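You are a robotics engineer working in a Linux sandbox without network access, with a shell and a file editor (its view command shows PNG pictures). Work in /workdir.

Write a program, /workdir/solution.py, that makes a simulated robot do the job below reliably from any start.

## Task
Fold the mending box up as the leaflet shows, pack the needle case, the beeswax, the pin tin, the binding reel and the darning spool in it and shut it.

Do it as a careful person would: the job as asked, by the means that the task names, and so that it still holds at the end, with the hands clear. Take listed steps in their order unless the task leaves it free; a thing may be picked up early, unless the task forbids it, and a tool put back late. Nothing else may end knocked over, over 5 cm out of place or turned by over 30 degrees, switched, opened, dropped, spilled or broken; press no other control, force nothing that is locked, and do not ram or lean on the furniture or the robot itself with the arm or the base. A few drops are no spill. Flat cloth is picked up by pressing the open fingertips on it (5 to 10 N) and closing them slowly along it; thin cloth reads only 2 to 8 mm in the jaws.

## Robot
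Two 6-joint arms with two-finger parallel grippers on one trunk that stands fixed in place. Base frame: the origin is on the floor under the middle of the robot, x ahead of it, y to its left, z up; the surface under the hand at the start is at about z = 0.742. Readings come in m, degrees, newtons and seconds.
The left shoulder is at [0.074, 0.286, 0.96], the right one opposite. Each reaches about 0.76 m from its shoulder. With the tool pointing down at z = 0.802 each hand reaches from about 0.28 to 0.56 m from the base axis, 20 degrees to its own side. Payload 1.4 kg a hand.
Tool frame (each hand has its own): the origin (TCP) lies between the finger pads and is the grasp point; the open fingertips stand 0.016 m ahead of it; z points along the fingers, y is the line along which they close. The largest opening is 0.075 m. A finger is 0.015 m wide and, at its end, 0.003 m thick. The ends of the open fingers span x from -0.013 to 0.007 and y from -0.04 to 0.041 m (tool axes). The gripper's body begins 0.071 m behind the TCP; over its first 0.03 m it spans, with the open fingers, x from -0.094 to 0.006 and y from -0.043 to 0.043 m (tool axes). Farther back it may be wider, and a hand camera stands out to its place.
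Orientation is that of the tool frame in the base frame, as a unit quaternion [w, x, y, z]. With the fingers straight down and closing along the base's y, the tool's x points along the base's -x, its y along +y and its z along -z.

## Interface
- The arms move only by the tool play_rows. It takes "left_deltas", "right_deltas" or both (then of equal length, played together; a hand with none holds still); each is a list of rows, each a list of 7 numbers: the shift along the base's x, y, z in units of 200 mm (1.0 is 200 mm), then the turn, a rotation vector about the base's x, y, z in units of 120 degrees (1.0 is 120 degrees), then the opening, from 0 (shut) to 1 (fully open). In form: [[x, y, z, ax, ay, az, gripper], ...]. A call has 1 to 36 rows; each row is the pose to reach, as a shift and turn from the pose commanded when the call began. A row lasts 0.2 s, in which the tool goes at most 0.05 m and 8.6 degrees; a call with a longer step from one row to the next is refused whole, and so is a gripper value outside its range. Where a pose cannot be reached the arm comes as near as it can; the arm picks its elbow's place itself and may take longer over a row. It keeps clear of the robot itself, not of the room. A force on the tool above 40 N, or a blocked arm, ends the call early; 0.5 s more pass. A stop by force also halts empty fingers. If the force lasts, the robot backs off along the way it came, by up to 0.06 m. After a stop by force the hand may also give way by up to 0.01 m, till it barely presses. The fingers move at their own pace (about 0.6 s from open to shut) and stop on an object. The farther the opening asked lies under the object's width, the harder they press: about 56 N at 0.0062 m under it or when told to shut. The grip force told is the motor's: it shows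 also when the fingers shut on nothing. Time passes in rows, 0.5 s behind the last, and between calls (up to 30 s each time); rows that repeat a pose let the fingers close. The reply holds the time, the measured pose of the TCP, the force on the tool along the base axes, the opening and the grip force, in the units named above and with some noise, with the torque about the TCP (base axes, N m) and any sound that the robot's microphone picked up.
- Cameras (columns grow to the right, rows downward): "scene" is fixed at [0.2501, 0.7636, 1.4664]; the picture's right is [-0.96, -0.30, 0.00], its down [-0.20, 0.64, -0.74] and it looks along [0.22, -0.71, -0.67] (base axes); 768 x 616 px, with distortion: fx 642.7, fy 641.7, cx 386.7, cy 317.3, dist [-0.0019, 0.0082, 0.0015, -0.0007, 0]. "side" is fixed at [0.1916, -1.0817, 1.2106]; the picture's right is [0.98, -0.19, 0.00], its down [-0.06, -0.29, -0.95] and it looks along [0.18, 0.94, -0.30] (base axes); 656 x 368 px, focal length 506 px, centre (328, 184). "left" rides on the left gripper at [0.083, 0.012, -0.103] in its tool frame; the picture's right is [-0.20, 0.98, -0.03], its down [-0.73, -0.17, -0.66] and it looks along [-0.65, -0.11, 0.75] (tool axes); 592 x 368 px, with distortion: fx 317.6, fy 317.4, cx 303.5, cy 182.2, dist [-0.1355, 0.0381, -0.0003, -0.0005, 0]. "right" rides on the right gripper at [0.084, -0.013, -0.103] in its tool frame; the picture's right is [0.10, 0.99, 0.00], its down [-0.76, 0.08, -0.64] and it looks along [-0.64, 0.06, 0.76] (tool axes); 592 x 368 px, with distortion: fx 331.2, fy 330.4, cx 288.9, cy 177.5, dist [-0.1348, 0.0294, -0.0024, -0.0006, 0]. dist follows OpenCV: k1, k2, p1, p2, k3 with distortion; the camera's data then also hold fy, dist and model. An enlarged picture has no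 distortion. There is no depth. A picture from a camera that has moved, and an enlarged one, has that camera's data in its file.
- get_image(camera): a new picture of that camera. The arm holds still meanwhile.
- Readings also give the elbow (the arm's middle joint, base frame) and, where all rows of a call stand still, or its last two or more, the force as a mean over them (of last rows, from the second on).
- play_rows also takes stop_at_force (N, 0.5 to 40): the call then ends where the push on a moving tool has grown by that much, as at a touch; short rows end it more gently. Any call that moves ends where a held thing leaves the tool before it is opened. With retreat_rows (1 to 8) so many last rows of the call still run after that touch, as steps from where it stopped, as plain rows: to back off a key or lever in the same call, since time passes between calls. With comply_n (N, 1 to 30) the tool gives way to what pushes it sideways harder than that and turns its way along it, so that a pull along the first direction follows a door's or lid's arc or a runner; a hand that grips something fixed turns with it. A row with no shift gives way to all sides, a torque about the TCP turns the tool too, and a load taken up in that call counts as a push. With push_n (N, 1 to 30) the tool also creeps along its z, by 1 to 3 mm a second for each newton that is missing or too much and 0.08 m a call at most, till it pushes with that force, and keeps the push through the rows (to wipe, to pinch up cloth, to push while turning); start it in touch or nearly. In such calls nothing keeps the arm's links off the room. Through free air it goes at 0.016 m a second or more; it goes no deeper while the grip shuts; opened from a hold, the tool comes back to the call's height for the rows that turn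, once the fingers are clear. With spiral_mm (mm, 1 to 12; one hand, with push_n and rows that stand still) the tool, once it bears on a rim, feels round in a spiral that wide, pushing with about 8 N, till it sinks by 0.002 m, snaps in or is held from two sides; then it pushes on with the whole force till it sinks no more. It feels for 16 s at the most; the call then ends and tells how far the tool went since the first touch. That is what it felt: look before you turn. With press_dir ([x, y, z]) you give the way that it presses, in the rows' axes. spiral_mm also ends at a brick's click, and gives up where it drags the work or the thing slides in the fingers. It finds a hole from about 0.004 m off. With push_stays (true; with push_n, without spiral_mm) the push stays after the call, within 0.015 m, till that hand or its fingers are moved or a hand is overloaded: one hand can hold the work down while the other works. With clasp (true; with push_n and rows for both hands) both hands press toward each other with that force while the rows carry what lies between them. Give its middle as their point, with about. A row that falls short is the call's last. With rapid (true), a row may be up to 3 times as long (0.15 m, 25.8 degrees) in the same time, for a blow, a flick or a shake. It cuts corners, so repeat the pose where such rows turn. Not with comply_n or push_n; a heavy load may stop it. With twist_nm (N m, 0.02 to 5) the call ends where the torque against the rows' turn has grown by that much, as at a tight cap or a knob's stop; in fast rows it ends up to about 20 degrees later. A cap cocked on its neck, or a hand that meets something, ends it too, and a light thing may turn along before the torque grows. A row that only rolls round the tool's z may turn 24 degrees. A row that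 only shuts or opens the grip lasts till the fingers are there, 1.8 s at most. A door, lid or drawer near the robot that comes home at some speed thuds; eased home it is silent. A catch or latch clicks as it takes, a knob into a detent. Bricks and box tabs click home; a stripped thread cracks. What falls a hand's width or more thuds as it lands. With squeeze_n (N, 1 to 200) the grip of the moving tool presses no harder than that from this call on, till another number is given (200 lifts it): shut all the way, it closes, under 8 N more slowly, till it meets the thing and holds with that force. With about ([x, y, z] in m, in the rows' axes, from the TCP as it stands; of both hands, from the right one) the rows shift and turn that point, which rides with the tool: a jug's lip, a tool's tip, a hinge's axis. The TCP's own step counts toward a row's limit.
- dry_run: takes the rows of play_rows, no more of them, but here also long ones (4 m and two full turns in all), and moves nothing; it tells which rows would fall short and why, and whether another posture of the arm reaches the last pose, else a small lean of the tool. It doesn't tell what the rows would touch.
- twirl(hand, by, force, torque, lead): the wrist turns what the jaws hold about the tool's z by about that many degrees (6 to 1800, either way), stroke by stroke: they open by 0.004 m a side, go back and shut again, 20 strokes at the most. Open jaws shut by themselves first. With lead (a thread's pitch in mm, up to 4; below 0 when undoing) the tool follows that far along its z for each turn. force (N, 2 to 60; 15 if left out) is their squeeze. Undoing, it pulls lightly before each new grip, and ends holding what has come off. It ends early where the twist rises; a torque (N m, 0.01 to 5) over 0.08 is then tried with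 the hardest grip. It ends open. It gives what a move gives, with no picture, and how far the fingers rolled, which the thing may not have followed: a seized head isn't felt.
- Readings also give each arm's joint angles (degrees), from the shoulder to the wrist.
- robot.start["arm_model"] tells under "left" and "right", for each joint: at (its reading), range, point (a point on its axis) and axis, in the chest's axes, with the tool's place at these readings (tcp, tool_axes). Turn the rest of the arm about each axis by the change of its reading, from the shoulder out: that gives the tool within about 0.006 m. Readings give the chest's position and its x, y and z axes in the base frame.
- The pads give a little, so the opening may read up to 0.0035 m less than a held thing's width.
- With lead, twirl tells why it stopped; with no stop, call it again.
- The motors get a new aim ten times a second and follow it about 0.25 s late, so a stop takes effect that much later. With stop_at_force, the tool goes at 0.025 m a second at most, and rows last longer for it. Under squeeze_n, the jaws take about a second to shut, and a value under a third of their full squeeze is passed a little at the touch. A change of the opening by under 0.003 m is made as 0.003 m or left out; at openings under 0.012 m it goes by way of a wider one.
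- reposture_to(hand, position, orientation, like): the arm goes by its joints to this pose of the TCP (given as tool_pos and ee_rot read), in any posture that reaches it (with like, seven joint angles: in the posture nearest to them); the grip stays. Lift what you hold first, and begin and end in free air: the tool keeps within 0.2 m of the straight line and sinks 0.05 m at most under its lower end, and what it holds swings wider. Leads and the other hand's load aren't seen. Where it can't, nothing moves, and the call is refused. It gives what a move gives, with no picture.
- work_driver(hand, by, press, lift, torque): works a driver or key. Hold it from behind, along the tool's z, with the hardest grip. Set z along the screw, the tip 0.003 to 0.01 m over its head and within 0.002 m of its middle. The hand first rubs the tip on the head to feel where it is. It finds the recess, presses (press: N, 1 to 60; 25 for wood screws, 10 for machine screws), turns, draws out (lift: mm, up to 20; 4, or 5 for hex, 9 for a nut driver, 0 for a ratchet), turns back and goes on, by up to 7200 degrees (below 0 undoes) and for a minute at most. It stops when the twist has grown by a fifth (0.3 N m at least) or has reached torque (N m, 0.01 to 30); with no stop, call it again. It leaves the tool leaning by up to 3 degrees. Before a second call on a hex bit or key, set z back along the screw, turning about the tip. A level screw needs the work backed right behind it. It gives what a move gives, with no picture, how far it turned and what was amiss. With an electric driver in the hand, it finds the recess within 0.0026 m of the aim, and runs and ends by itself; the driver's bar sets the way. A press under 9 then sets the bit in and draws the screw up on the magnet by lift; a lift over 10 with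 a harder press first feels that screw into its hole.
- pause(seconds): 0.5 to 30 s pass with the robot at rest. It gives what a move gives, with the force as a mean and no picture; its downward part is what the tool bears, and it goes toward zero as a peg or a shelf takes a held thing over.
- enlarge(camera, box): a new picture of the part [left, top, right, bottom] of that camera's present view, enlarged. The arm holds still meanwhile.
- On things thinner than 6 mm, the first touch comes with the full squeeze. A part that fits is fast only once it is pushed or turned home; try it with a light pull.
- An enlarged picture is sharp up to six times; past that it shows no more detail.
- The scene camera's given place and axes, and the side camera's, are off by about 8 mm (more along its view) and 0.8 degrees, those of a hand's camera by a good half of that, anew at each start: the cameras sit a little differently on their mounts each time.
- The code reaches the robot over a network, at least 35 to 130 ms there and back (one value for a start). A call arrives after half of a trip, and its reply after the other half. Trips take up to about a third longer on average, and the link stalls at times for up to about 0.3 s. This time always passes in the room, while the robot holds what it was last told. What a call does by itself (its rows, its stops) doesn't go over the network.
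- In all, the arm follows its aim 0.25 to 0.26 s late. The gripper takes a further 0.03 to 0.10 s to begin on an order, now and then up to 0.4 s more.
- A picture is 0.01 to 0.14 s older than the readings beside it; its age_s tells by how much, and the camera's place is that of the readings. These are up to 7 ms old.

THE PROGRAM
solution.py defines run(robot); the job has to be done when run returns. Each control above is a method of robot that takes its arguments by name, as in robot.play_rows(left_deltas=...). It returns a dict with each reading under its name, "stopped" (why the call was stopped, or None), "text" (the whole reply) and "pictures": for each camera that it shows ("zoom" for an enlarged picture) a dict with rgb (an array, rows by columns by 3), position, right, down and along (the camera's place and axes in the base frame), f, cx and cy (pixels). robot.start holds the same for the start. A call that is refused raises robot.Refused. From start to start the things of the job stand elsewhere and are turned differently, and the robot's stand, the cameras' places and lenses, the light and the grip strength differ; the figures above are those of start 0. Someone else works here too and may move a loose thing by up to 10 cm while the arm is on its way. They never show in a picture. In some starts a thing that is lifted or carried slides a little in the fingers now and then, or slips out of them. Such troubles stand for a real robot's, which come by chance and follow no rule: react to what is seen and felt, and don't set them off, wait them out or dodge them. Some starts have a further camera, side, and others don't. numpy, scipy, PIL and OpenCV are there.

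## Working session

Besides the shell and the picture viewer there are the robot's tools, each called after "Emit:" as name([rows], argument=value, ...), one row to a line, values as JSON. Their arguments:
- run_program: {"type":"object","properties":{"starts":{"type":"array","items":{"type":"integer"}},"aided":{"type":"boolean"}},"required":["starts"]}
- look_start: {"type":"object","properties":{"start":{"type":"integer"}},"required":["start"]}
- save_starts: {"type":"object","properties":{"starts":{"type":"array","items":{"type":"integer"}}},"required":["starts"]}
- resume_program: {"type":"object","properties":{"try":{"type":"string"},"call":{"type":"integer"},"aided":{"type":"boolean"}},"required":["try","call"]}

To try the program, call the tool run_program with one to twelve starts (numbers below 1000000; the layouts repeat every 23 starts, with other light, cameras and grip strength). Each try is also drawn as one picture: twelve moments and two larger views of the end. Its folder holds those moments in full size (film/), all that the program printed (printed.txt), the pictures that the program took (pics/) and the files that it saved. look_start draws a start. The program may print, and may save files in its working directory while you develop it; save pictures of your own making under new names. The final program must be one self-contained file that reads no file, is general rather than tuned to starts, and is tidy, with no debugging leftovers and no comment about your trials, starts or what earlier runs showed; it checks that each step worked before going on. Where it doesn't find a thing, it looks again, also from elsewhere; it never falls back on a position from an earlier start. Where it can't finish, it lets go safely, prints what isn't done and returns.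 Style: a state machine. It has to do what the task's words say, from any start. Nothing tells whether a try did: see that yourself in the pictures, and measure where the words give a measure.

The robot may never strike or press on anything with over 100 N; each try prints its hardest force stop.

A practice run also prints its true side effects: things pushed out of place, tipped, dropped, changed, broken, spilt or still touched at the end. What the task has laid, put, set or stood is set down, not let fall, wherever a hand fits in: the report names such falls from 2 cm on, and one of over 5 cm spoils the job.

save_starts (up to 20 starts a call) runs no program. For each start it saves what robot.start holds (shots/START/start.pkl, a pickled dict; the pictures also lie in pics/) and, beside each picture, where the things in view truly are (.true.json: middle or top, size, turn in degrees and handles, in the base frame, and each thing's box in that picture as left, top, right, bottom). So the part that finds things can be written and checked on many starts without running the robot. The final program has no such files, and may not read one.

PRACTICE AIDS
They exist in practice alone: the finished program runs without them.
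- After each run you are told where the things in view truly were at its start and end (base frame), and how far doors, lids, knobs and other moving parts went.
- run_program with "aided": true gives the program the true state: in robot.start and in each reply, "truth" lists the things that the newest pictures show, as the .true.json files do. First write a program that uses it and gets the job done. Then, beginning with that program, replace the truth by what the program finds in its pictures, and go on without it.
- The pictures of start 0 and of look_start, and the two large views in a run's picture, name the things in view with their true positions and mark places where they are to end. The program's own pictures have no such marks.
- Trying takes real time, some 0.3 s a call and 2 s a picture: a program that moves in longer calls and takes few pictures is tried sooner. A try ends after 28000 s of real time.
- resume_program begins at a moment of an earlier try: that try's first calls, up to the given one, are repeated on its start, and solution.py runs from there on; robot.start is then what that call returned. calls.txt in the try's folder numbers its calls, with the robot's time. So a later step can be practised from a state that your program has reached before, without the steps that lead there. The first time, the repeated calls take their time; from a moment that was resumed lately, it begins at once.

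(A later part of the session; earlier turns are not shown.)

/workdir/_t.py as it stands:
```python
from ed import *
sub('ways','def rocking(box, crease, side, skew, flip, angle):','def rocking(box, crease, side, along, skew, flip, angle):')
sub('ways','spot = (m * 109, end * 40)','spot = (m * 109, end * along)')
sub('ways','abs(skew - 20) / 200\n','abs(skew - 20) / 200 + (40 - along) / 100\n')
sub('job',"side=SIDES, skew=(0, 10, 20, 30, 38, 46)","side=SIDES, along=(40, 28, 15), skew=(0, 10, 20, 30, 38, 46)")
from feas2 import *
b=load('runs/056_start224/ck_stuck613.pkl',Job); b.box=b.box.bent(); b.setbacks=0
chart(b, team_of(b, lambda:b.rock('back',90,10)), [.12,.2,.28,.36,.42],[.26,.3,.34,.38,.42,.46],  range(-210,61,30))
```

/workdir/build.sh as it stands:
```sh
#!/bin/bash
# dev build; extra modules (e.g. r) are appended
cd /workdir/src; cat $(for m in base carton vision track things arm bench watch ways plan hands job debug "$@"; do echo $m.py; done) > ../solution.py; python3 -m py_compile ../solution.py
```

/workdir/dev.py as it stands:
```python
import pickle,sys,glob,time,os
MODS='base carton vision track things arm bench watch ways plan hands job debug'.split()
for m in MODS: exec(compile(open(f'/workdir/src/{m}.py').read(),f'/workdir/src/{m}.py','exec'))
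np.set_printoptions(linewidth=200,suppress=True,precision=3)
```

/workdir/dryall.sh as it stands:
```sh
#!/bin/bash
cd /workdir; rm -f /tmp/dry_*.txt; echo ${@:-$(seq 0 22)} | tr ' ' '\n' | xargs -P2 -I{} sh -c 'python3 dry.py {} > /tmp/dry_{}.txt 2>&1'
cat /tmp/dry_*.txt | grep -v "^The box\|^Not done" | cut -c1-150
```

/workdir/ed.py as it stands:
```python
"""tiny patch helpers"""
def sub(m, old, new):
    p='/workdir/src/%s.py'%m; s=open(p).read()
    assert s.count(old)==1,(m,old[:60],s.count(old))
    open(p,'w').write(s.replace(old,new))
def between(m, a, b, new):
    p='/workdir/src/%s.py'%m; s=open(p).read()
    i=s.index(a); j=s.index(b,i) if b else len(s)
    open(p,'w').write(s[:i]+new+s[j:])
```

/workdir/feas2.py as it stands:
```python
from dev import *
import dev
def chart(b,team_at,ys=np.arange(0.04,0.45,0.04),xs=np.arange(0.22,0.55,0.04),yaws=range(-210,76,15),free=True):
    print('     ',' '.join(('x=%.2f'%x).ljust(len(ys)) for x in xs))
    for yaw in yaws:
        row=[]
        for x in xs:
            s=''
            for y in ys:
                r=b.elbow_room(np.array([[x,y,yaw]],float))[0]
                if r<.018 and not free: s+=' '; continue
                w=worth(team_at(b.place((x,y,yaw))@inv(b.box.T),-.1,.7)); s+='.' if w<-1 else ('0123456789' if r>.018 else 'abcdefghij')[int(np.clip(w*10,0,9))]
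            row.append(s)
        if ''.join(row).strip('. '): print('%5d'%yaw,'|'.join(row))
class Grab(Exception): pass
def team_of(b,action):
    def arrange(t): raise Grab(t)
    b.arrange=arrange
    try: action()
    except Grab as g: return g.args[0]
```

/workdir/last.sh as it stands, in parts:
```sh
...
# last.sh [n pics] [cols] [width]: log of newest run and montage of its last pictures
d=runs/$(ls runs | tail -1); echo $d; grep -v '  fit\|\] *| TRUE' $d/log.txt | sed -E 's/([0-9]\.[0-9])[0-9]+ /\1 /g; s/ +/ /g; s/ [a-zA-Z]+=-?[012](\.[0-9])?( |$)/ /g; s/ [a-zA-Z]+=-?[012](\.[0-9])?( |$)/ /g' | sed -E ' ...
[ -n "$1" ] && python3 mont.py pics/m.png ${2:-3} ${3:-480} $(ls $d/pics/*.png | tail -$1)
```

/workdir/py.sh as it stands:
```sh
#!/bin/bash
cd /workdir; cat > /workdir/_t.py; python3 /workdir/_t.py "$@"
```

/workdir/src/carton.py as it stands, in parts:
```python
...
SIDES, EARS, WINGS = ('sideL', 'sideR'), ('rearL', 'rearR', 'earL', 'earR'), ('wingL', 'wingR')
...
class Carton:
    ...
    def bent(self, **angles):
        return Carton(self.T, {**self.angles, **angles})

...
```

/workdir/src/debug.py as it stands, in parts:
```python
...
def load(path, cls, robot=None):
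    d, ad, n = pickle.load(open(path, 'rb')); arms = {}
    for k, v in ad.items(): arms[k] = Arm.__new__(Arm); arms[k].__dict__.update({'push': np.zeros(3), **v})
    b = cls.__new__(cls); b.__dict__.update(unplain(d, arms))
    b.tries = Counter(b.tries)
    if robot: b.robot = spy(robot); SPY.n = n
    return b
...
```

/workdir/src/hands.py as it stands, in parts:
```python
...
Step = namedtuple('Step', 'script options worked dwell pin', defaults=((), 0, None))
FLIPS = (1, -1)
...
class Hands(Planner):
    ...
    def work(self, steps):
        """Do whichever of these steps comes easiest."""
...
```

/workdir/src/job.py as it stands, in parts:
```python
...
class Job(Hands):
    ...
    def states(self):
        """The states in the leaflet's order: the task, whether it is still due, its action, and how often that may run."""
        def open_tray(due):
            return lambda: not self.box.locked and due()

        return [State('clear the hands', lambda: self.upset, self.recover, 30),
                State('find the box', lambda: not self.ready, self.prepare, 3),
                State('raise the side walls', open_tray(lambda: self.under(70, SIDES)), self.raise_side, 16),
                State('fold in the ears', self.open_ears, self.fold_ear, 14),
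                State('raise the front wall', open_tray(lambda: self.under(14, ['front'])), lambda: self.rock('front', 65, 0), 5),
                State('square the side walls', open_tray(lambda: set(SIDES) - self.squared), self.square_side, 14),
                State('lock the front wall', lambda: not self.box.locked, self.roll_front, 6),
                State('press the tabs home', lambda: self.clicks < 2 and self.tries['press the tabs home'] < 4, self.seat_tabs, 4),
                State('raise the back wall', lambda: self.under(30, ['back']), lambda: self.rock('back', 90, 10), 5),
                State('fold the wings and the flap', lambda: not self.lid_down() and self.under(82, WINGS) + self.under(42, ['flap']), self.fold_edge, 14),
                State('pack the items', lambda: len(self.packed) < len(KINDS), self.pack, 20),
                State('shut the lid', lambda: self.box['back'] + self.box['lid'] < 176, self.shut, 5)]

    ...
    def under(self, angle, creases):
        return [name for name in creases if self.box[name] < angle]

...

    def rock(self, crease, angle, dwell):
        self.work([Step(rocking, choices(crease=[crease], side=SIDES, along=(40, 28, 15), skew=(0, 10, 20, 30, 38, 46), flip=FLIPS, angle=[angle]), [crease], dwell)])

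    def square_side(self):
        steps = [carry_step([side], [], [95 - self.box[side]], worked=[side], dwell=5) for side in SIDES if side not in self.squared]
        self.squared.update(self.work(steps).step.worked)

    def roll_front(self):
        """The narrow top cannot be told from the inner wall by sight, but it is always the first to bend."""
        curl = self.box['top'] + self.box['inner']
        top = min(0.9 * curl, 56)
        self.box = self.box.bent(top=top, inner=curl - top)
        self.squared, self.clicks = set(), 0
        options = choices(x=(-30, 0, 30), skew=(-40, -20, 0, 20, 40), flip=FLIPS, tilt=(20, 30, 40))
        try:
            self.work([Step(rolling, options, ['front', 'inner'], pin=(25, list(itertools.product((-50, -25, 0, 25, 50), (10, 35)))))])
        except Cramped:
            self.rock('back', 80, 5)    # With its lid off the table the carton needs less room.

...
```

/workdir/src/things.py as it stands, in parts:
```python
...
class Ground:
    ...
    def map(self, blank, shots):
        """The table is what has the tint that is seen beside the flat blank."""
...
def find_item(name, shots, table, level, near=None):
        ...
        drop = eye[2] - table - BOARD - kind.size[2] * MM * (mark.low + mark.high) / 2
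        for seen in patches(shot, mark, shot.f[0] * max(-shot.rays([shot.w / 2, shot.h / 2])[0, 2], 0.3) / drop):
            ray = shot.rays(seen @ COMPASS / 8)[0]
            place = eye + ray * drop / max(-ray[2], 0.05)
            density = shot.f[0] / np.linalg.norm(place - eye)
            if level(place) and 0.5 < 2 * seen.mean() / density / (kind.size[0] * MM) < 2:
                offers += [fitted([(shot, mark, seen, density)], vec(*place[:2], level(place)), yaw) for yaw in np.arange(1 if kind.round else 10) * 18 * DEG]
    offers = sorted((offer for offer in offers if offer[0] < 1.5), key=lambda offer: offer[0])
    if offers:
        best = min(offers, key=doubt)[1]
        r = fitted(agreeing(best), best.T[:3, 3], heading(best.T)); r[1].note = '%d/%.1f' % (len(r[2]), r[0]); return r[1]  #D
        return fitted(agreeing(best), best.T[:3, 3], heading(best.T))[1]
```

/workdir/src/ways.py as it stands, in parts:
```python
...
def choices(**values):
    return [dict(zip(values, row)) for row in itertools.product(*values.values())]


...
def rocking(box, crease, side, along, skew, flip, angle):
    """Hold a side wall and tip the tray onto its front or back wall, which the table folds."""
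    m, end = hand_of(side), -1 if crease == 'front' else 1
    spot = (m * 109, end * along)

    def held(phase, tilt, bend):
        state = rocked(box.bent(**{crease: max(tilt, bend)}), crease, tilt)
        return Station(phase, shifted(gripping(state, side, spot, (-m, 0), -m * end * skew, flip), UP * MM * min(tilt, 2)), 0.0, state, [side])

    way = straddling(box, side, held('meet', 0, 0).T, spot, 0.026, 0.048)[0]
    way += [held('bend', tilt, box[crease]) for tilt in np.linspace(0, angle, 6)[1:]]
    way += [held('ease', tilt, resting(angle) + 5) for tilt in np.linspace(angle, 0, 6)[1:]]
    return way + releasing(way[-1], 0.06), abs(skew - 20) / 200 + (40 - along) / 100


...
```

```bash
cd /workdir && ./py.sh <<'EOF'
from ed import *
sub('job',"self.under(30, ['back']), lambda: self.rock('back', 90, 10), 5)","self.under(22, ['back']), self.raise_back, 5)")
sub('job',"self.rock('back', 80, 5)    #","self.raise_back()  #")
sub('job',"self.rock('front', 65, 0)","self.rock('front', [65], 0)")
between('job','    def rock(','    def square_side','''    def rock(self, crease, angles, dwell):
        options = choices(crease=[crease], side=SIDES, along=(40, 28), skew=(0, 10, 20, 30, 38, 42, 46), flip=FLIPS, angle=angles)
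        self.work([Step(rocking, options, [crease], dwell)])

    def raise_back(self):
        self.rock('back', (90, 84, 78), 10)

''')
sub('ways','+ (40 - along) / 100\n',"+ (40 - along) / 100 + (crease == 'back') * (90 - angle) / 35\n")
from feas2 import *
for f in ('stuck613','raise_back'):
  b=load('runs/056_start224/ck_%s.pkl'%f,Job); b.box=b.box.bent(); b.setbacks=0
  chart(b, team_of(b, b.raise_back), [.12,.2,.28,.36,.42],[.26,.3,.34,.38,.42,.46],  range(-210,61,30))
EOF
for s in 219 225; do grep -h "pack\|item\|grip [0-9]" runs/056_start$s/log.txt | sed -E 's/ +/ /g; s/yaw=[0-9]+ tilt=-?[0-9]+ slot/slot/' | cut -c1-120; done
```

```text
      x=0.26 x=0.30 x=0.34 x=0.38 x=0.42 x=0.46
 -210 .....|.....|.....|.0...|b....|a....
 -180 .....|..5..|.g40.|.f40.|.f4..|.c5..
 -150 ...aa|...43|....0|...55|...35|....3
 -120 ....a|.....|.....|.....|.....|.....
  -30 .ba..|351..|20...|453..|550..|62...
    0 .....|..45.|..465|.0355|..265|..46b
   30 .....|.....|.....|....0|.....|.....
      x=0.26 x=0.30 x=0.34 x=0.38 x=0.42 x=0.46
 -210 .....|.....|.....|.c11.|b.111|d.111
 -180 .....|..52.|.g62.|.fg10|.fg3.|.cf4.
 -150 ...bb|...43|....3|...57|...35|....3
 -120 ....a|.....|.....|.....|.....|.....
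  -30 cca..|551..|20...|663..|750..|62...
    0 .....|1365.|14575|12475|1.675|1066b
   30 .....|.....|.....|..141|.1113|.1101
   60 .....|.....|.....|.....|.....|...11
[69 111s] items 5
[831 1442s] SAVED pack_items
[833 1442s] item darning spool 2/1.0 [0.92 6.08 2.97]
[833 1442s] == pack pin tin right yaw=300 tilt=0 play=18 slot=(0, 2) turn=0 0.98 1.0
[841 1459s] grip 35.4 [37.6 37.6 20.78]
[854 1479s] == pack darning spool right yaw=285 tilt=0 play=18 slot=(-46, -27) turn=300 0.98 1.0
[856 1486s] item darning spool 1/0.6 [ 6.44 -0.49 1.34]
[865 1496s] grip 30.4 [31.04 31.04 31.04]
[877 1515s] == pack beeswax right yaw=0 tilt=-15 play=18 slot=(46, -27) turn=0 0.93 0.95
[888 1531s] grip 26.9 [44.15 27.96 20.11]
[903 1553s] == pack needle case right yaw=0 tilt=0 play=18 slot=(46, 31) turn=30 1.0 0.9
[916 1569s] grip 27.1 [47.91 28.74 17.25]
[930 1593s] == pack binding reel right yaw=210 tilt=-15 play=18 slot=(-46, 31) turn=0 0.92 0.95
[940 1607s] grip 35.9 [37.54 37.54 19.76]
[955 1632s] item needle case None [0. 0. 0.]
[955 1632s] item binding reel 1/1.2 [148.57 -17.24 -4.28]
[962 1637s] item binding reel None [0. 0. 0.]
[964 1644s] == pack binding reel left yaw=60 tilt=0 play=18 slot=(-46, 31) turn=180 1.0 1.0
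[974 1657s] grip 36.1 [37.41 37.41 19.69]
[984 1671s] item needle case 1/1.3 [ 2.54 0.26 -5.7 ]
[984 1671s] item beeswax None [0. 0. 0.]
[69 120s] items 5
[735 1229s] SAVED pack_items
[737 1229s] == pack binding reel right yaw=180 tilt=-30 play=18 slot=(0, 2) turn=0 0.87 0.9
[746 1245s] grip 39.0 [38.49 38.49 20.26]
[759 1267s] == pack darning spool right yaw=255 tilt=-30 play=18 slot=(-46, -27) turn=0 0.86 0.9
[761 1273s] item darning spool 1/1.1 [ 6.64 0.97 -1.62]
[772 1285s] grip 26.5 [29.18 29.18 29.18]
[787 1311s] == pack pin tin right yaw=180 tilt=-15 play=18 slot=(46, 31) turn=0 0.93 0.95
[801 1329s] grip 37.0 [38. 38. 21.]
[816 1351s] == pack beeswax right yaw=180 tilt=-15 play=18 slot=(46, -27) turn=30 0.89 0.85
[827 1366s] grip 26.5 [43.79 27.74 19.95]
[840 1386s] == pack needle case right yaw=0 tilt=-30 play=18 slot=(-46, 31) turn=330 0.88 0.62
[842 1390s] item needle case None [0. 0. 0.]
[852 1400s] grip 29.3 [49.53 29.72 17.83]
[865 1426s] item binding reel 1/1.4 [ 12.67 -122.17 -6.53]
[865 1426s] item darning spool 1/1.3 [ -15.84 -199.24 -4.59]
[870 1430s] item darning spool None [0. 0. 0.]
[872 1438s] == pack binding reel left yaw=225 tilt=-15 play=18 slot=(0, 2) turn=0 0.95 0.9
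[881 1454s] grip 39.0 [38.35 38.35 20.19]
[895 1471s] == pack darning spool left yaw=90 tilt=0 play=18 slot=(-46, -27) turn=0 1.0 1.0
[902 1484s] grip 26.2 [29.39 29.39 29.39]
```

```bash
cd /workdir && ./py.sh <<'EOF'
from ed import *
sub('things',"    if offers:\n        best","    if min(map(doubt, offers), default=9) < 1.15:\n        best")
EOF
./build.sh; ./dryall.sh 9 16; rm -rf runs/0[0-4]*/pics; df -h . | tail -1
```

```text
# 16 cpu 156 sim 971 moves 11 min merit [0.34, 0.48, 0.58]
# 9 cpu 136 sim 1007 moves 13 min merit [0.46, 0.6, 0.61]
/dev/vda        252G  9.1G   73G  12% /
```

```bash
cd /workdir && cat build.sh && ./build.sh && wc solution.py src/*.py && tail -5 solution.py && ls runs | tail -3
```

```text
#!/bin/bash
# dev build; extra modules (e.g. r) are appended
cd /workdir/src; cat $(for m in base carton vision track things arm bench watch ways plan hands job debug "$@"; do echo $m.py; done) > ../solution.py; python3 -m py_compile ../solution.py
  2401  16765 131820 solution.py
   278   2103  15534 src/arm.py
   101    320   2210 src/base.py
   123    860   7205 src/bench.py
   144    925   7095 src/carton.py
    92    825   6207 src/debug.py
   284   1590  15002 src/hands.py
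   186   1089  10178 src/job.py
     1      1     49 src/k.py
    26    283   1832 src/p.py
   167   1312  10415 src/plan.py
     3      5     48 src/r.py
   152   1071   8429 src/things.py
   249   1926  13915 src/track.py
    43    302   2017 src/vision.py
   232   1485  13143 src/watch.py
   350   2957  20470 src/ways.py
    46    367   2894 src/x.py
  4878  34186 268463 total
    b.robot.get_image(camera=min(b.fixed))
    log('    .', s.phase, 'err', (arm.tip - apply(arm.aim, TIP)) @ b.box.T[:3, :3] / MM, 'F %.1f w %.1f' % (np.linalg.norm(arm.push), arm.width / MM), *[('pin', np.round((o.tip - apply(o.aim, TIP)) @ b.box.T[:3, :3] / MM).tolist()) for o in [b.other(arm)] if s.phase == 'lock'],
        ' '.join('%s=%.0f/%.0f' % (k, v, s.box[k]) for k, v in sorted(true_angles().items()) if abs(v - b.box[k]) > 4 or abs(v - s.box[k]) > 4))
def final(b):
    b.robot.get_image(camera='scene'); tell('END')
056_start225
056_start226
056_start227
```

Emit:
run_program(starts=[228,229,232,233,234,235,236,237,239,246,247,250], aided=true)

```text
start 228: the program ran to its end; ended at 1709 s after 1060 calls; force stops 0; side effects: none; picture: runs/057_start228/film.png
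truly, at the start (base frame, m): mending box middle [0.307, 0.326, 0.74], turned -86.0 degrees; needle case middle [0.523, -0.055, 0.757], turned 166.0 degrees; mending box inside top [0.309, 0.326, 0.741], turned -86.0 degrees; beeswax middle [0.425, -0.105, 0.757], turned 150.0 degrees; pin tin middle [0.404, -0.001, 0.758], turned 119.0 degrees; binding reel middle [0.428, 0.043, 0.756], turned -106.0 degrees; darning spool middle [0.508, -0.005, 0.762], turned -179.0 degrees; mending box back wall middle [0.405, 0.332, 0.74], turned to -0.0 degrees (shut 90.0, open 0.0); mending box right side middle [0.314, 0.213, 0.74], turned to 0.0 degrees (shut 90.0, open 0.0); mending box right back ear middle [0.412, 0.219, 0.74], turned to 0.0 degrees (shut 90.0, open 0.0); mending box front wall middle [0.209, 0.319, 0.74], turned to -0.0 degrees (shut 90.0, open 0.0); mending box left side middle [0.299, 0.438, 0.74], turned to 0.0 degrees (shut 90.0, open 0.0); mending box left back ear middle [0.397, 0.445, 0.74], turned to 0.0 degrees (shut 90.0, open 0.0); mending box wall top middle [0.184, 0.317, 0.74], turned to -0.0 degrees (shut 90.0, open 0.0); mending box lid middle [0.498, 0.338, 0.74], turned to 0.0 degrees (shut 90.0, open 0.0); mending box right front ear middle [0.214, 0.206, 0.74], turned to -0.0 degrees (shut 90.0, open 0.0)
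truly, at the end (base frame, m): mending box middle [0.346, 0.218, 0.74], turned -151.0 degrees; needle case middle [0.319, 0.167, 0.751], turned -150.0 degrees; mending box inside top [0.347, 0.216, 0.741], turned -151.0 degrees; beeswax middle [0.351, 0.21, 0.751], turned 119.0 degrees; pin tin middle [0.401, 0.213, 0.753], turned -61.0 degrees; binding reel middle [0.373, 0.262, 0.751], turned -90.0 degrees; darning spool middle [0.293, 0.219, 0.756], turned 165.0 degrees; mending box wall top middle [0.31, 0.282, 0.783], turned to 80.4 degrees (shut 90.0, open 0.0); mending box front wall middle [0.309, 0.285, 0.761], turned to 89.4 degrees (shut 90.0, open 0.0); mending box inner wall middle [0.312, 0.279, 0.763], turned to 98.5 degrees (shut 90.0, open 0.0); mending box lid flap middle [0.314, 0.275, 0.761], turned to 84.9 degrees (shut 90.0, open 0.0); mending box left front ear middle [0.367, 0.313, 0.762], turned to 89.5 degrees (shut 90.0, open 0.0); mending box lid middle [0.349, 0.211, 0.78], turned to 94.7 degrees (shut 90.0, open 0.0); mending box right side middle [0.266, 0.173, 0.761], turned to 89.5 degrees (shut 90.0, open 0.0); mending box right lid wing middle [0.272, 0.171, 0.764], turned to 88.1 degrees (shut 90.0, open 0.0); mending box left side middle [0.426, 0.262, 0.761], turned to 89.5 degrees (shut 90.0, open 0.0)
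truly, parts that move: mending box back wall turns from 90 (shut) to 0 (open) degrees: -0 at the start, -1.2 to 90.6 on the way, 87.2 at the end; mending box right side turns from 90 (shut) to 0 (open) degrees: 0 at the start, -0.3 to 145.1 on the way, 89.5 at the end; mending box right back ear turns from 90 (shut) to 0 (open) degrees: 0 at the start, -17.4 to 146.9 on the way, 89.5 at the end; mending box front wall turns from 90 (shut) to 0 (open) degrees: -0 at the start, -0 to 91 on the way, 89.4 at the end; mending box left side turns from 90 (shut) to 0 (open) degrees: 0 at the start, 0 to 145 on the way, 89.5 at the end; mending box left back ear turns from 90 (shut) to 0 (open) degrees: 0 at the start, -17 to 149.8 on the way, 89.5 at the end; mending box wall top turns from 90 (shut) to 0 (open) degrees: -0 at the start, -0 to 98.4 on the way, 80.4 at the end; mending box lid turns from 90 (shut) to 0 (open) degrees: 0 at the start, -2.4 to 94.7 on the way, 94.7 at the end
The box is folded, packed and shut.

start 229: the program ran to its end; ended at 2311 s after 1247 calls; force stops 0; side effects: none; picture: runs/057_start229/film.png
truly, at the start (base frame, m): mending box middle [0.345, 0.325, 0.742], turned -40.0 degrees; needle case middle [0.536, 0.024, 0.76], turned -130.0 degrees; mending box inside top [0.346, 0.326, 0.744], turned -40.0 degrees; beeswax middle [0.569, -0.059, 0.761], turned -64.0 degrees; pin tin middle [0.484, -0.066, 0.76], turned 91.0 degrees; binding reel middle [0.414, -0.052, 0.76], turned -169.0 degrees; darning spool middle [0.463, 0.018, 0.766], turned 148.0 degrees; mending box right front ear middle [0.367, 0.175, 0.742], turned to -0.0 degrees (shut 90.0, open 0.0); mending box front wall middle [0.282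, 0.25, 0.742], turned to -0.0 degrees (shut 90.0, open 0.0); mending box wall top middle [0.266, 0.231, 0.742], turned to -0.0 degrees (shut 90.0, open 0.0); mending box inner wall middle [0.25, 0.212, 0.742], turned to 0.0 degrees (shut 90.0, open 0.0); mending box right side middle [0.431, 0.252, 0.742], turned to 0.0 degrees (shut 90.0, open 0.0); mending box left front ear middle [0.194, 0.321, 0.742], turned to -0.0 degrees (shut 90.0, open 0.0); mending box right back ear middle [0.494, 0.327, 0.742], turned to 0.0 degrees (shut 90.0, open 0.0); mending box left side middle [0.259, 0.398, 0.742], turned to 0.0 degrees (shut 90.0, open 0.0); mending box back wall middle [0.409, 0.4, 0.742], turned to -0.0 degrees (shut 90.0, open 0.0)
truly, at the end (base frame, m): mending box middle [0.377, 0.284, 0.742], turned -144.0 degrees; needle case middle [0.423, 0.286, 0.754], turned -84.0 degrees; mending box inside top [0.378, 0.283, 0.744], turned -144.0 degrees; beeswax middle [0.369, 0.276, 0.755], turned 38.0 degrees; pin tin middle [0.352, 0.227, 0.754], turned 173.0 degrees; binding reel middle [0.395, 0.34, 0.753], turned -102.0 degrees; darning spool middle [0.327, 0.281, 0.759], turned -67.0 degrees; mending box wall top middle [0.334, 0.343, 0.786], turned to 82.7 degrees (shut 90.0, open 0.0); mending box right front ear middle [0.282, 0.305, 0.764], turned to 89.5 degrees (shut 90.0, open 0.0); mending box front wall middle [0.332, 0.346, 0.764], turned to 89.4 degrees (shut 90.0, open 0.0); mending box inner wall middle [0.336, 0.34, 0.765], turned to 96.3 degrees (shut 90.0, open 0.0); mending box lid flap middle [0.339, 0.337, 0.764], turned to 85.1 degrees (shut 90.0, open 0.0); mending box left front ear middle [0.386, 0.382, 0.764], turned to 89.5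 degrees (shut 90.0, open 0.0); mending box lid middle [0.381, 0.279, 0.783], turned to 94.4 degrees (shut 90.0, open 0.0); mending box right side middle [0.303, 0.23, 0.764], turned to 89.3 degrees (shut 90.0, open 0.0); mending box right lid wing middle [0.31, 0.229, 0.767], turned to 88.1 degrees (shut 90.0, open 0.0)
truly, parts that move: mending box right front ear turns from 90 (shut) to 0 (open) degrees: -0 at the start, -8 to 154.6 on the way, 89.5 at the end; mending box front wall turns from 90 (shut) to 0 (open) degrees: -0 at the start, -0 to 91 on the way, 89.4 at the end; mending box wall top turns from 90 (shut) to 0 (open) degrees: -0 at the start, -0 to 98.5 on the way, 82.7 at the end; mending box inner wall turns from 90 (shut) to 0 (open) degrees: 0 at the start, 0 to 110.2 on the way, 96.3 at the end; mending box right side turns from 90 (shut) to 0 (open) degrees: 0 at the start, -0.2 to 144.5 on the way, 89.3 at the end; mending box left front ear turns from 90 (shut) to 0 (open) degrees: -0 at the start, -24.1 to 156.4 on the way, 89.5 at the end; mending box right back ear turns from 90 (shut) to 0 (open) degrees: 0 at the start, -15.6 to 145.9 on the way, 89.3 at the end; mending box left side turns from 90 (shut) to 0 (open) degrees: 0 at the start, 0 to 146.4 on the way, 89.6 at the end
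The box is folded, packed and shut.

start 232: the program ran to its end; ended at 2047 s after 1120 calls; force stops 0; side effects: none; picture: runs/057_start232/film.png
truly, at the start (base frame, m): mending box middle [0.414, 0.161, 0.747], turned -82.0 degrees; needle case middle [0.581, -0.021, 0.763], turned 46.0 degrees; mending box inside top [0.416, 0.161, 0.749], turned -82.0 degrees; beeswax middle [0.478, -0.058, 0.764], turned -92.0 degrees; pin tin middle [0.568, -0.206, 0.764], turned -148.0 degrees; binding reel middle [0.56, -0.127, 0.764], turned -40.0 degrees; darning spool middle [0.475, -0.13, 0.768], turned 173.0 degrees; mending box front wall middle [0.317, 0.147, 0.747], turned to -0.0 degrees (shut 90.0, open 0.0); mending box wall top middle [0.292, 0.144, 0.747], turned to -0.0 degrees (shut 90.0, open 0.0); mending box inner wall middle [0.268, 0.14, 0.747], turned to -0.0 degrees (shut 90.0, open 0.0); mending box right front ear middle [0.331, 0.035, 0.747], turned to -0.0 degrees (shut 90.0, open 0.0); mending box right side middle [0.43, 0.049, 0.747], turned to 0.0 degrees (shut 90.0, open 0.0); mending box left front ear middle [0.299, 0.259, 0.747], turned to -0.0 degrees (shut 90.0, open 0.0); mending box left side middle [0.398, 0.273, 0.747], turned to 0.0 degrees (shut 90.0, open 0.0); mending box back wall middle [0.511, 0.175, 0.747], turned to -0.0 degrees (shut 90.0, open 0.0); mending box right back ear middle [0.527, 0.063, 0.747], turned to 0.0 degrees (shut 90.0, open 0.0)
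truly, at the end (base frame, m): mending box middle [0.383, 0.122, 0.747], turned -144.0 degrees; needle case middle [0.384, 0.121, 0.757], turned 38.0 degrees; mending box inside top [0.384, 0.121, 0.749], turned -144.0 degrees; beeswax middle [0.405, 0.172, 0.758], turned -24.0 degrees; pin tin middle [0.364, 0.07, 0.759], turned 173.0 degrees; binding reel middle [0.33, 0.115, 0.759], turned 57.0 degrees; darning spool middle [0.436, 0.125, 0.763], turned 30.0 degrees; mending box wall top middle [0.339, 0.181, 0.79], turned to 91.1 degrees (shut 90.0, open 0.0); mending box front wall middle [0.337, 0.184, 0.769], turned to 89.3 degrees (shut 90.0, open 0.0); mending box left front ear middle [0.391, 0.219, 0.769], turned to 89.5 degrees (shut 90.0, open 0.0); mending box inner wall middle [0.341, 0.178, 0.769], turned to 88.0 degrees (shut 90.0, open 0.0); mending box right front ear middle [0.287, 0.143, 0.769], turned to 89.5 degrees (shut 90.0, open 0.0); mending box lid flap middle [0.344, 0.175, 0.767], turned to 84.1 degrees (shut 90.0, open 0.0)
truly, parts that move: mending box front wall turns from 90 (shut) to 0 (open) degrees: -0 at the start, -0 to 91.9 on the way, 89.3 at the end; mending box wall top turns from 90 (shut) to 0 (open) degrees: -0 at the start, -0 to 98.3 on the way, 91.1 at the end; mending box inner wall turns from 90 (shut) to 0 (open) degrees: -0 at the start, -0 to 109.4 on the way, 88 at the end; mending box right front ear turns from 90 (shut) to 0 (open) degrees: -0 at the start, -11.3 to 150.7 on the way, 89.5 at the end; mending box right side turns from 90 (shut) to 0 (open) degrees: 0 at the start, 0 to 142.6 on the way, 89.8 at the end; mending box left front ear turns from 90 (shut) to 0 (open) degrees: -0 at the start,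 -7.3 to 146.8 on the way, 89.5 at the end; mending box left side turns from 90 (shut) to 0 (open) degrees: 0 at the start, -0.1 to 140.5 on the way, 89.8 at the end; mending box back wall turns from 90 (shut) to 0 (open) degrees: -0 at the start, -8.9 to 90.6 on the way, 87.2 at the end
The box is folded, packed and shut.

start 233: the program ran to its end; ended at 1539 s after 976 calls; force stops 0; side effects: none; picture: runs/057_start233/film.png
truly, at the start (base frame, m): mending box middle [0.521, 0.168, 0.736], turned 2.0 degrees; needle case middle [0.527, -0.095, 0.752], turned 167.0 degrees; mending box inside top [0.52, 0.17, 0.737], turned 2.0 degrees; beeswax middle [0.573, -0.188, 0.754], turned -68.0 degrees; pin tin middle [0.375, -0.163, 0.754], turned -6.0 degrees; binding reel middle [0.472, -0.232, 0.753], turned 135.0 degrees; darning spool middle [0.439, -0.115, 0.759], turned -66.0 degrees; mending box left front ear middle [0.412, 0.063, 0.736], turned to -0.0 degrees (shut 90.0, open 0.0); mending box left side middle [0.407, 0.164, 0.736], turned to 0.0 degrees (shut 90.0, open 0.0); mending box left back ear middle [0.404, 0.261, 0.736], turned to 0.0 degrees (shut 90.0, open 0.0); mending box front wall middle [0.525, 0.07, 0.736], turned to -0.0 degrees (shut 90.0, open 0.0); mending box wall top middle [0.526, 0.045, 0.736], turned to -0.0 degrees (shut 90.0, open 0.0); mending box inner wall middle [0.526, 0.021, 0.736], turned to 0.0 degrees (shut 90.0, open 0.0); mending box back wall middle [0.517, 0.266, 0.736], turned to -0.0 degrees (shut 90.0, open 0.0); mending box left lid wing middle [0.41, 0.358, 0.736], turned to 0.0 degrees (shut 90.0, open 0.0); notions board middle [0.486, -0.16, 0.739], turned 91.0 degrees
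truly, at the end (base frame, m): mending box middle [0.429, 0.128, 0.736], turned 44.0 degrees; needle case middle [0.374, 0.117, 0.746], turned -135.0 degrees; mending box inside top [0.428, 0.129, 0.737], turned 44.0 degrees; beeswax middle [0.416, 0.076, 0.748], turned 44.0 degrees; pin tin middle [0.441, 0.184, 0.748], turned 85.0 degrees; binding reel middle [0.48, 0.139, 0.747], turned 75.0 degrees; darning spool middle [0.43, 0.129, 0.753], turned -141.0 degrees; mending box back wall middle [0.376, 0.184, 0.757], turned to 87.4 degrees (shut 90.0, open 0.0); mending box right back ear middle [0.427, 0.227, 0.757], turned to 89.8 degrees (shut 90.0, open 0.0); mending box left back ear middle [0.33, 0.134, 0.757], turned to 89.8 degrees (shut 90.0, open 0.0)
truly, parts that move: mending box left front ear turns from 90 (shut) to 0 (open) degrees: -0 at the start, -16.4 to 149.8 on the way, 89.5 at the end; mending box left side turns from 90 (shut) to 0 (open) degrees: 0 at the start, 0 to 143.5 on the way, 88.8 at the end; mending box left back ear turns from 90 (shut) to 0 (open) degrees: 0 at the start, -13.7 to 150.8 on the way, 89.8 at the end; mending box front wall turns from 90 (shut) to 0 (open) degrees: -0 at the start, -0 to 91.1 on the way, 89.4 at the end; mending box wall top turns from 90 (shut) to 0 (open) degrees: -0 at the start, -0 to 98.6 on the way, 80.7 at the end; mending box inner wall turns from 90 (shut) to 0 (open) degrees: 0 at the start, 0 to 109.7 on the way, 98.2 at the end; mending box back wall turns from 90 (shut) to 0 (open) degrees: -0 at the start, -1.1 to 90.6 on the way, 87.4 at the end; mending box left lid wing turns from 90 (shut) to 0 (open) degrees: 0 at the start, 0 to 149.1 on the way, 88.3 at the end
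The box is folded, packed and shut.

start 234: the program ran to its end; ended at 1950 s after 1085 calls; force stops 0; side effects: none; picture: runs/057_start234/film.png
truly, at the start (base frame, m): mending box middle [0.367, 0.274, 0.735], turned 1.0 degrees; needle case middle [0.273, -0.091, 0.752], turned 73.0 degrees; mending box inside top [0.367, 0.275, 0.737], turned 1.0 degrees; beeswax middle [0.277, -0.023, 0.753], turned -98.0 degrees; pin tin middle [0.341, -0.011, 0.753], turned 164.0 degrees; binding reel middle [0.41, -0.056, 0.752], turned 134.0 degrees; darning spool middle [0.352, -0.092, 0.757], turned -117.0 degrees; notions board middle [0.332, -0.057, 0.738], turned -95.0 degrees; mending box front wall middle [0.369, 0.175, 0.735], turned to -0.0 degrees (shut 90.0, open 0.0); mending box wall top middle [0.369, 0.15, 0.735], turned to -0.0 degrees (shut 90.0, open 0.0); mending box inner wall middle [0.37, 0.126, 0.735], turned to 0.0 degrees (shut 90.0, open 0.0); mending box left front ear middle [0.256, 0.171, 0.735], turned to -0.0 degrees (shut 90.0, open 0.0); mending box right front ear middle [0.482, 0.175, 0.735], turned to -0.0 degrees (shut 90.0, open 0.0); mending box left side middle [0.254, 0.272, 0.735], turned to 0.0 degrees (shut 90.0, open 0.0); mending box right side middle [0.481, 0.275, 0.735], turned to 0.0 degrees (shut 90.0, open 0.0); mending box back wall middle [0.366, 0.372, 0.735], turned to -0.0 degrees (shut 90.0, open 0.0)
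truly, at the end (base frame, m): mending box middle [0.369, 0.205, 0.735], turned -152.0 degrees; needle case middle [0.342, 0.157, 0.745], turned -31.0 degrees; mending box inside top [0.37, 0.203, 0.737], turned -152.0 degrees; beeswax middle [0.42, 0.197, 0.746], turned -152.0 degrees; pin tin middle [0.395, 0.249, 0.747], turned 59.0 degrees; binding reel middle [0.372, 0.202, 0.746], turned -109.0 degrees; darning spool middle [0.313, 0.207, 0.751], turned 91.0 degrees; mending box wall top middle [0.335, 0.27, 0.779], turned to 85.7 degrees (shut 90.0, open 0.0); mending box right front ear middle [0.278, 0.239, 0.757], turned to 89.5 degrees (shut 90.0, open 0.0); mending box right lid wing middle [0.294, 0.159, 0.759], turned to 88.0 degrees (shut 90.0, open 0.0); mending box right side middle [0.288, 0.162, 0.757], turned to 89.5 degrees (shut 90.0, open 0.0); mending box lid middle [0.373, 0.198, 0.776], turned to 94.6 degrees (shut 90.0, open 0.0); mending box inner wall middle [0.337, 0.266, 0.758], turned to 93.4 degrees (shut 90.0, open 0.0); mending box front wall middle [0.334, 0.273, 0.757], turned to 89.3 degrees (shut 90.0, open 0.0); mending box lid flap middle [0.339, 0.262, 0.756], turned to 84.9 degrees (shut 90.0, open 0.0); mending box right back ear middle [0.344, 0.108, 0.757], turned to 89.5 degrees (shut 90.0, open 0.0)
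truly, parts that move: mending box front wall turns from 90 (shut) to 0 (open) degrees: -0 at the start, -0.3 to 90.9 on the way, 89.3 at the end; mending box wall top turns from 90 (shut) to 0 (open) degrees: -0 at the start, -0 to 98.7 on the way, 85.7 at the end; mending box inner wall turns from 90 (shut) to 0 (open) degrees: 0 at the start, 0 to 109.1 on the way, 93.4 at the end; mending box left front ear turns from 90 (shut) to 0 (open) degrees: -0 at the start, -21.3 to 156.5 on the way, 89.5 at the end; mending box right front ear turns from 90 (shut) to 0 (open) degrees: -0 at the start, -6.4 to 157.1 on the way, 89.5 at the end; mending box left side turns from 90 (shut) to 0 (open) degrees: 0 at the start, -0.4 to 145.3 on the way, 89.5 at the end; mending box right side turns from 90 (shut) to 0 (open) degrees: 0 at the start, -0.4 to 144 on the way, 89.5 at the end; mending box back wall turns from 90 (shut) to 0 (open) degrees: -0 at the start, -1.2 to 90.6 on the way, 87.2 at the end
The box is folded, packed and shut.

start 235: the program ran to its end; ended at 1779 s after 1060 calls; force stops 0; side effects: none; picture: runs/057_start235/film.png
truly, at the start (base frame, m): mending box middle [0.474, 0.218, 0.745], turned 27.0 degrees; needle case middle [0.493, -0.106, 0.762], turned -141.0 degrees; mending box inside top [0.473, 0.219, 0.747], turned 27.0 degrees; beeswax middle [0.534, -0.01, 0.764], turned 18.0 degrees; pin tin middle [0.614, -0.088, 0.763], turned 70.0 degrees; binding reel middle [0.604, -0.172, 0.764], turned 165.0 degrees; darning spool middle [0.537, -0.165, 0.77], turned -41.0 degrees; mending box left side middle [0.374, 0.165, 0.745], turned to 0.0 degrees (shut 90.0, open 0.0); mending box left back ear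 middle [0.329, 0.252, 0.745], turned to 0.0 degrees (shut 90.0, open 0.0); mending box left front ear middle [0.42, 0.076, 0.745], turned to -0.0 degrees (shut 90.0, open 0.0); mending box back wall middle [0.429, 0.305, 0.745], turned to -0.0 degrees (shut 90.0, open 0.0); mending box front wall middle [0.519, 0.13, 0.745], turned to -0.0 degrees (shut 90.0, open 0.0); mending box left lid wing middle [0.293, 0.342, 0.745], turned to 0.0 degrees (shut 90.0, open 0.0); mending box wall top middle [0.531, 0.108, 0.745], turned to -0.0 degrees (shut 90.0, open 0.0); mending box inner wall middle [0.542, 0.086, 0.745], turned to 0.0 degrees (shut 90.0, open 0.0); mending box lid middle [0.386, 0.387, 0.745], turned to 0.0 degrees (shut 90.0, open 0.0)
truly, at the end (base frame, m): mending box middle [0.391, 0.164, 0.745], turned -138.0 degrees; needle case middle [0.454, 0.174, 0.755], turned -167.0 degrees; mending box inside top [0.392, 0.163, 0.747], turned -138.0 degrees; beeswax middle [0.41, 0.215, 0.757], turned 41.0 degrees; pin tin middle [0.393, 0.16, 0.757], turned 116.0 degrees; binding reel middle [0.381, 0.11, 0.758], turned 71.0 degrees; darning spool middle [0.343, 0.154, 0.763], turned 63.0 degrees; mending box wall top middle [0.342, 0.218, 0.789], turned to 80.4 degrees (shut 90.0, open 0.0); mending box front wall middle [0.34, 0.221, 0.767], turned to 89.4 degrees (shut 90.0, open 0.0); mending box left front ear middle [0.389, 0.261, 0.767], turned to 89.6 degrees (shut 90.0, open 0.0); mending box inner wall middle [0.344, 0.215, 0.769], turned to 98.5 degrees (shut 90.0, open 0.0); mending box lid flap middle [0.347, 0.212, 0.766], turned to 84.7 degrees (shut 90.0, open 0.0); mending box right front ear middle [0.294, 0.175, 0.767], turned to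 89.5 degrees (shut 90.0, open 0.0); mending box lid middle [0.396, 0.159, 0.786], turned to 94.9 degrees (shut 90.0, open 0.0); mending box left side middle [0.459, 0.225, 0.767], turned to 90.7 degrees (shut 90.0, open 0.0); mending box left lid wing middle [0.459, 0.219, 0.77], turned to 87.9 degrees (shut 90.0, open 0.0)
truly, parts that move: mending box left side turns from 90 (shut) to 0 (open) degrees: 0 at the start, -0.3 to 143.5 on the way, 90.7 at the end; mending box left back ear turns from 90 (shut) to 0 (open) degrees: 0 at the start, -13.4 to 155.3 on the way, 89.4 at the end; mending box left front ear turns from 90 (shut) to 0 (open) degrees: -0 at the start, -16.5 to 153.7 on the way, 89.6 at the end; mending box back wall turns from 90 (shut) to 0 (open) degrees: -0 at the start, -1.2 to 90.6 on the way, 87.2 at the end; mending box front wall turns from 90 (shut) to 0 (open) degrees: -0 at the start, -0.3 to 91.1 on the way, 89.4 at the end; mending box left lid wing turns from 90 (shut) to 0 (open) degrees: 0 at the start, 0 to 148.6 on the way, 87.9 at the end; mending box wall top turns from 90 (shut) to 0 (open) degrees: -0 at the start, -0 to 98.2 on the way, 80.4 at the end; mending box inner wall turns from 90 (shut) to 0 (open) degrees: 0 at the start, 0 to 110.2 on the way, 98.5 at the end
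The box is folded, packed and shut.

start 236: the program ran to its end; ended at 814 s after 455 calls; force stops 0; side effects: none; picture: runs/057_start236/film.png
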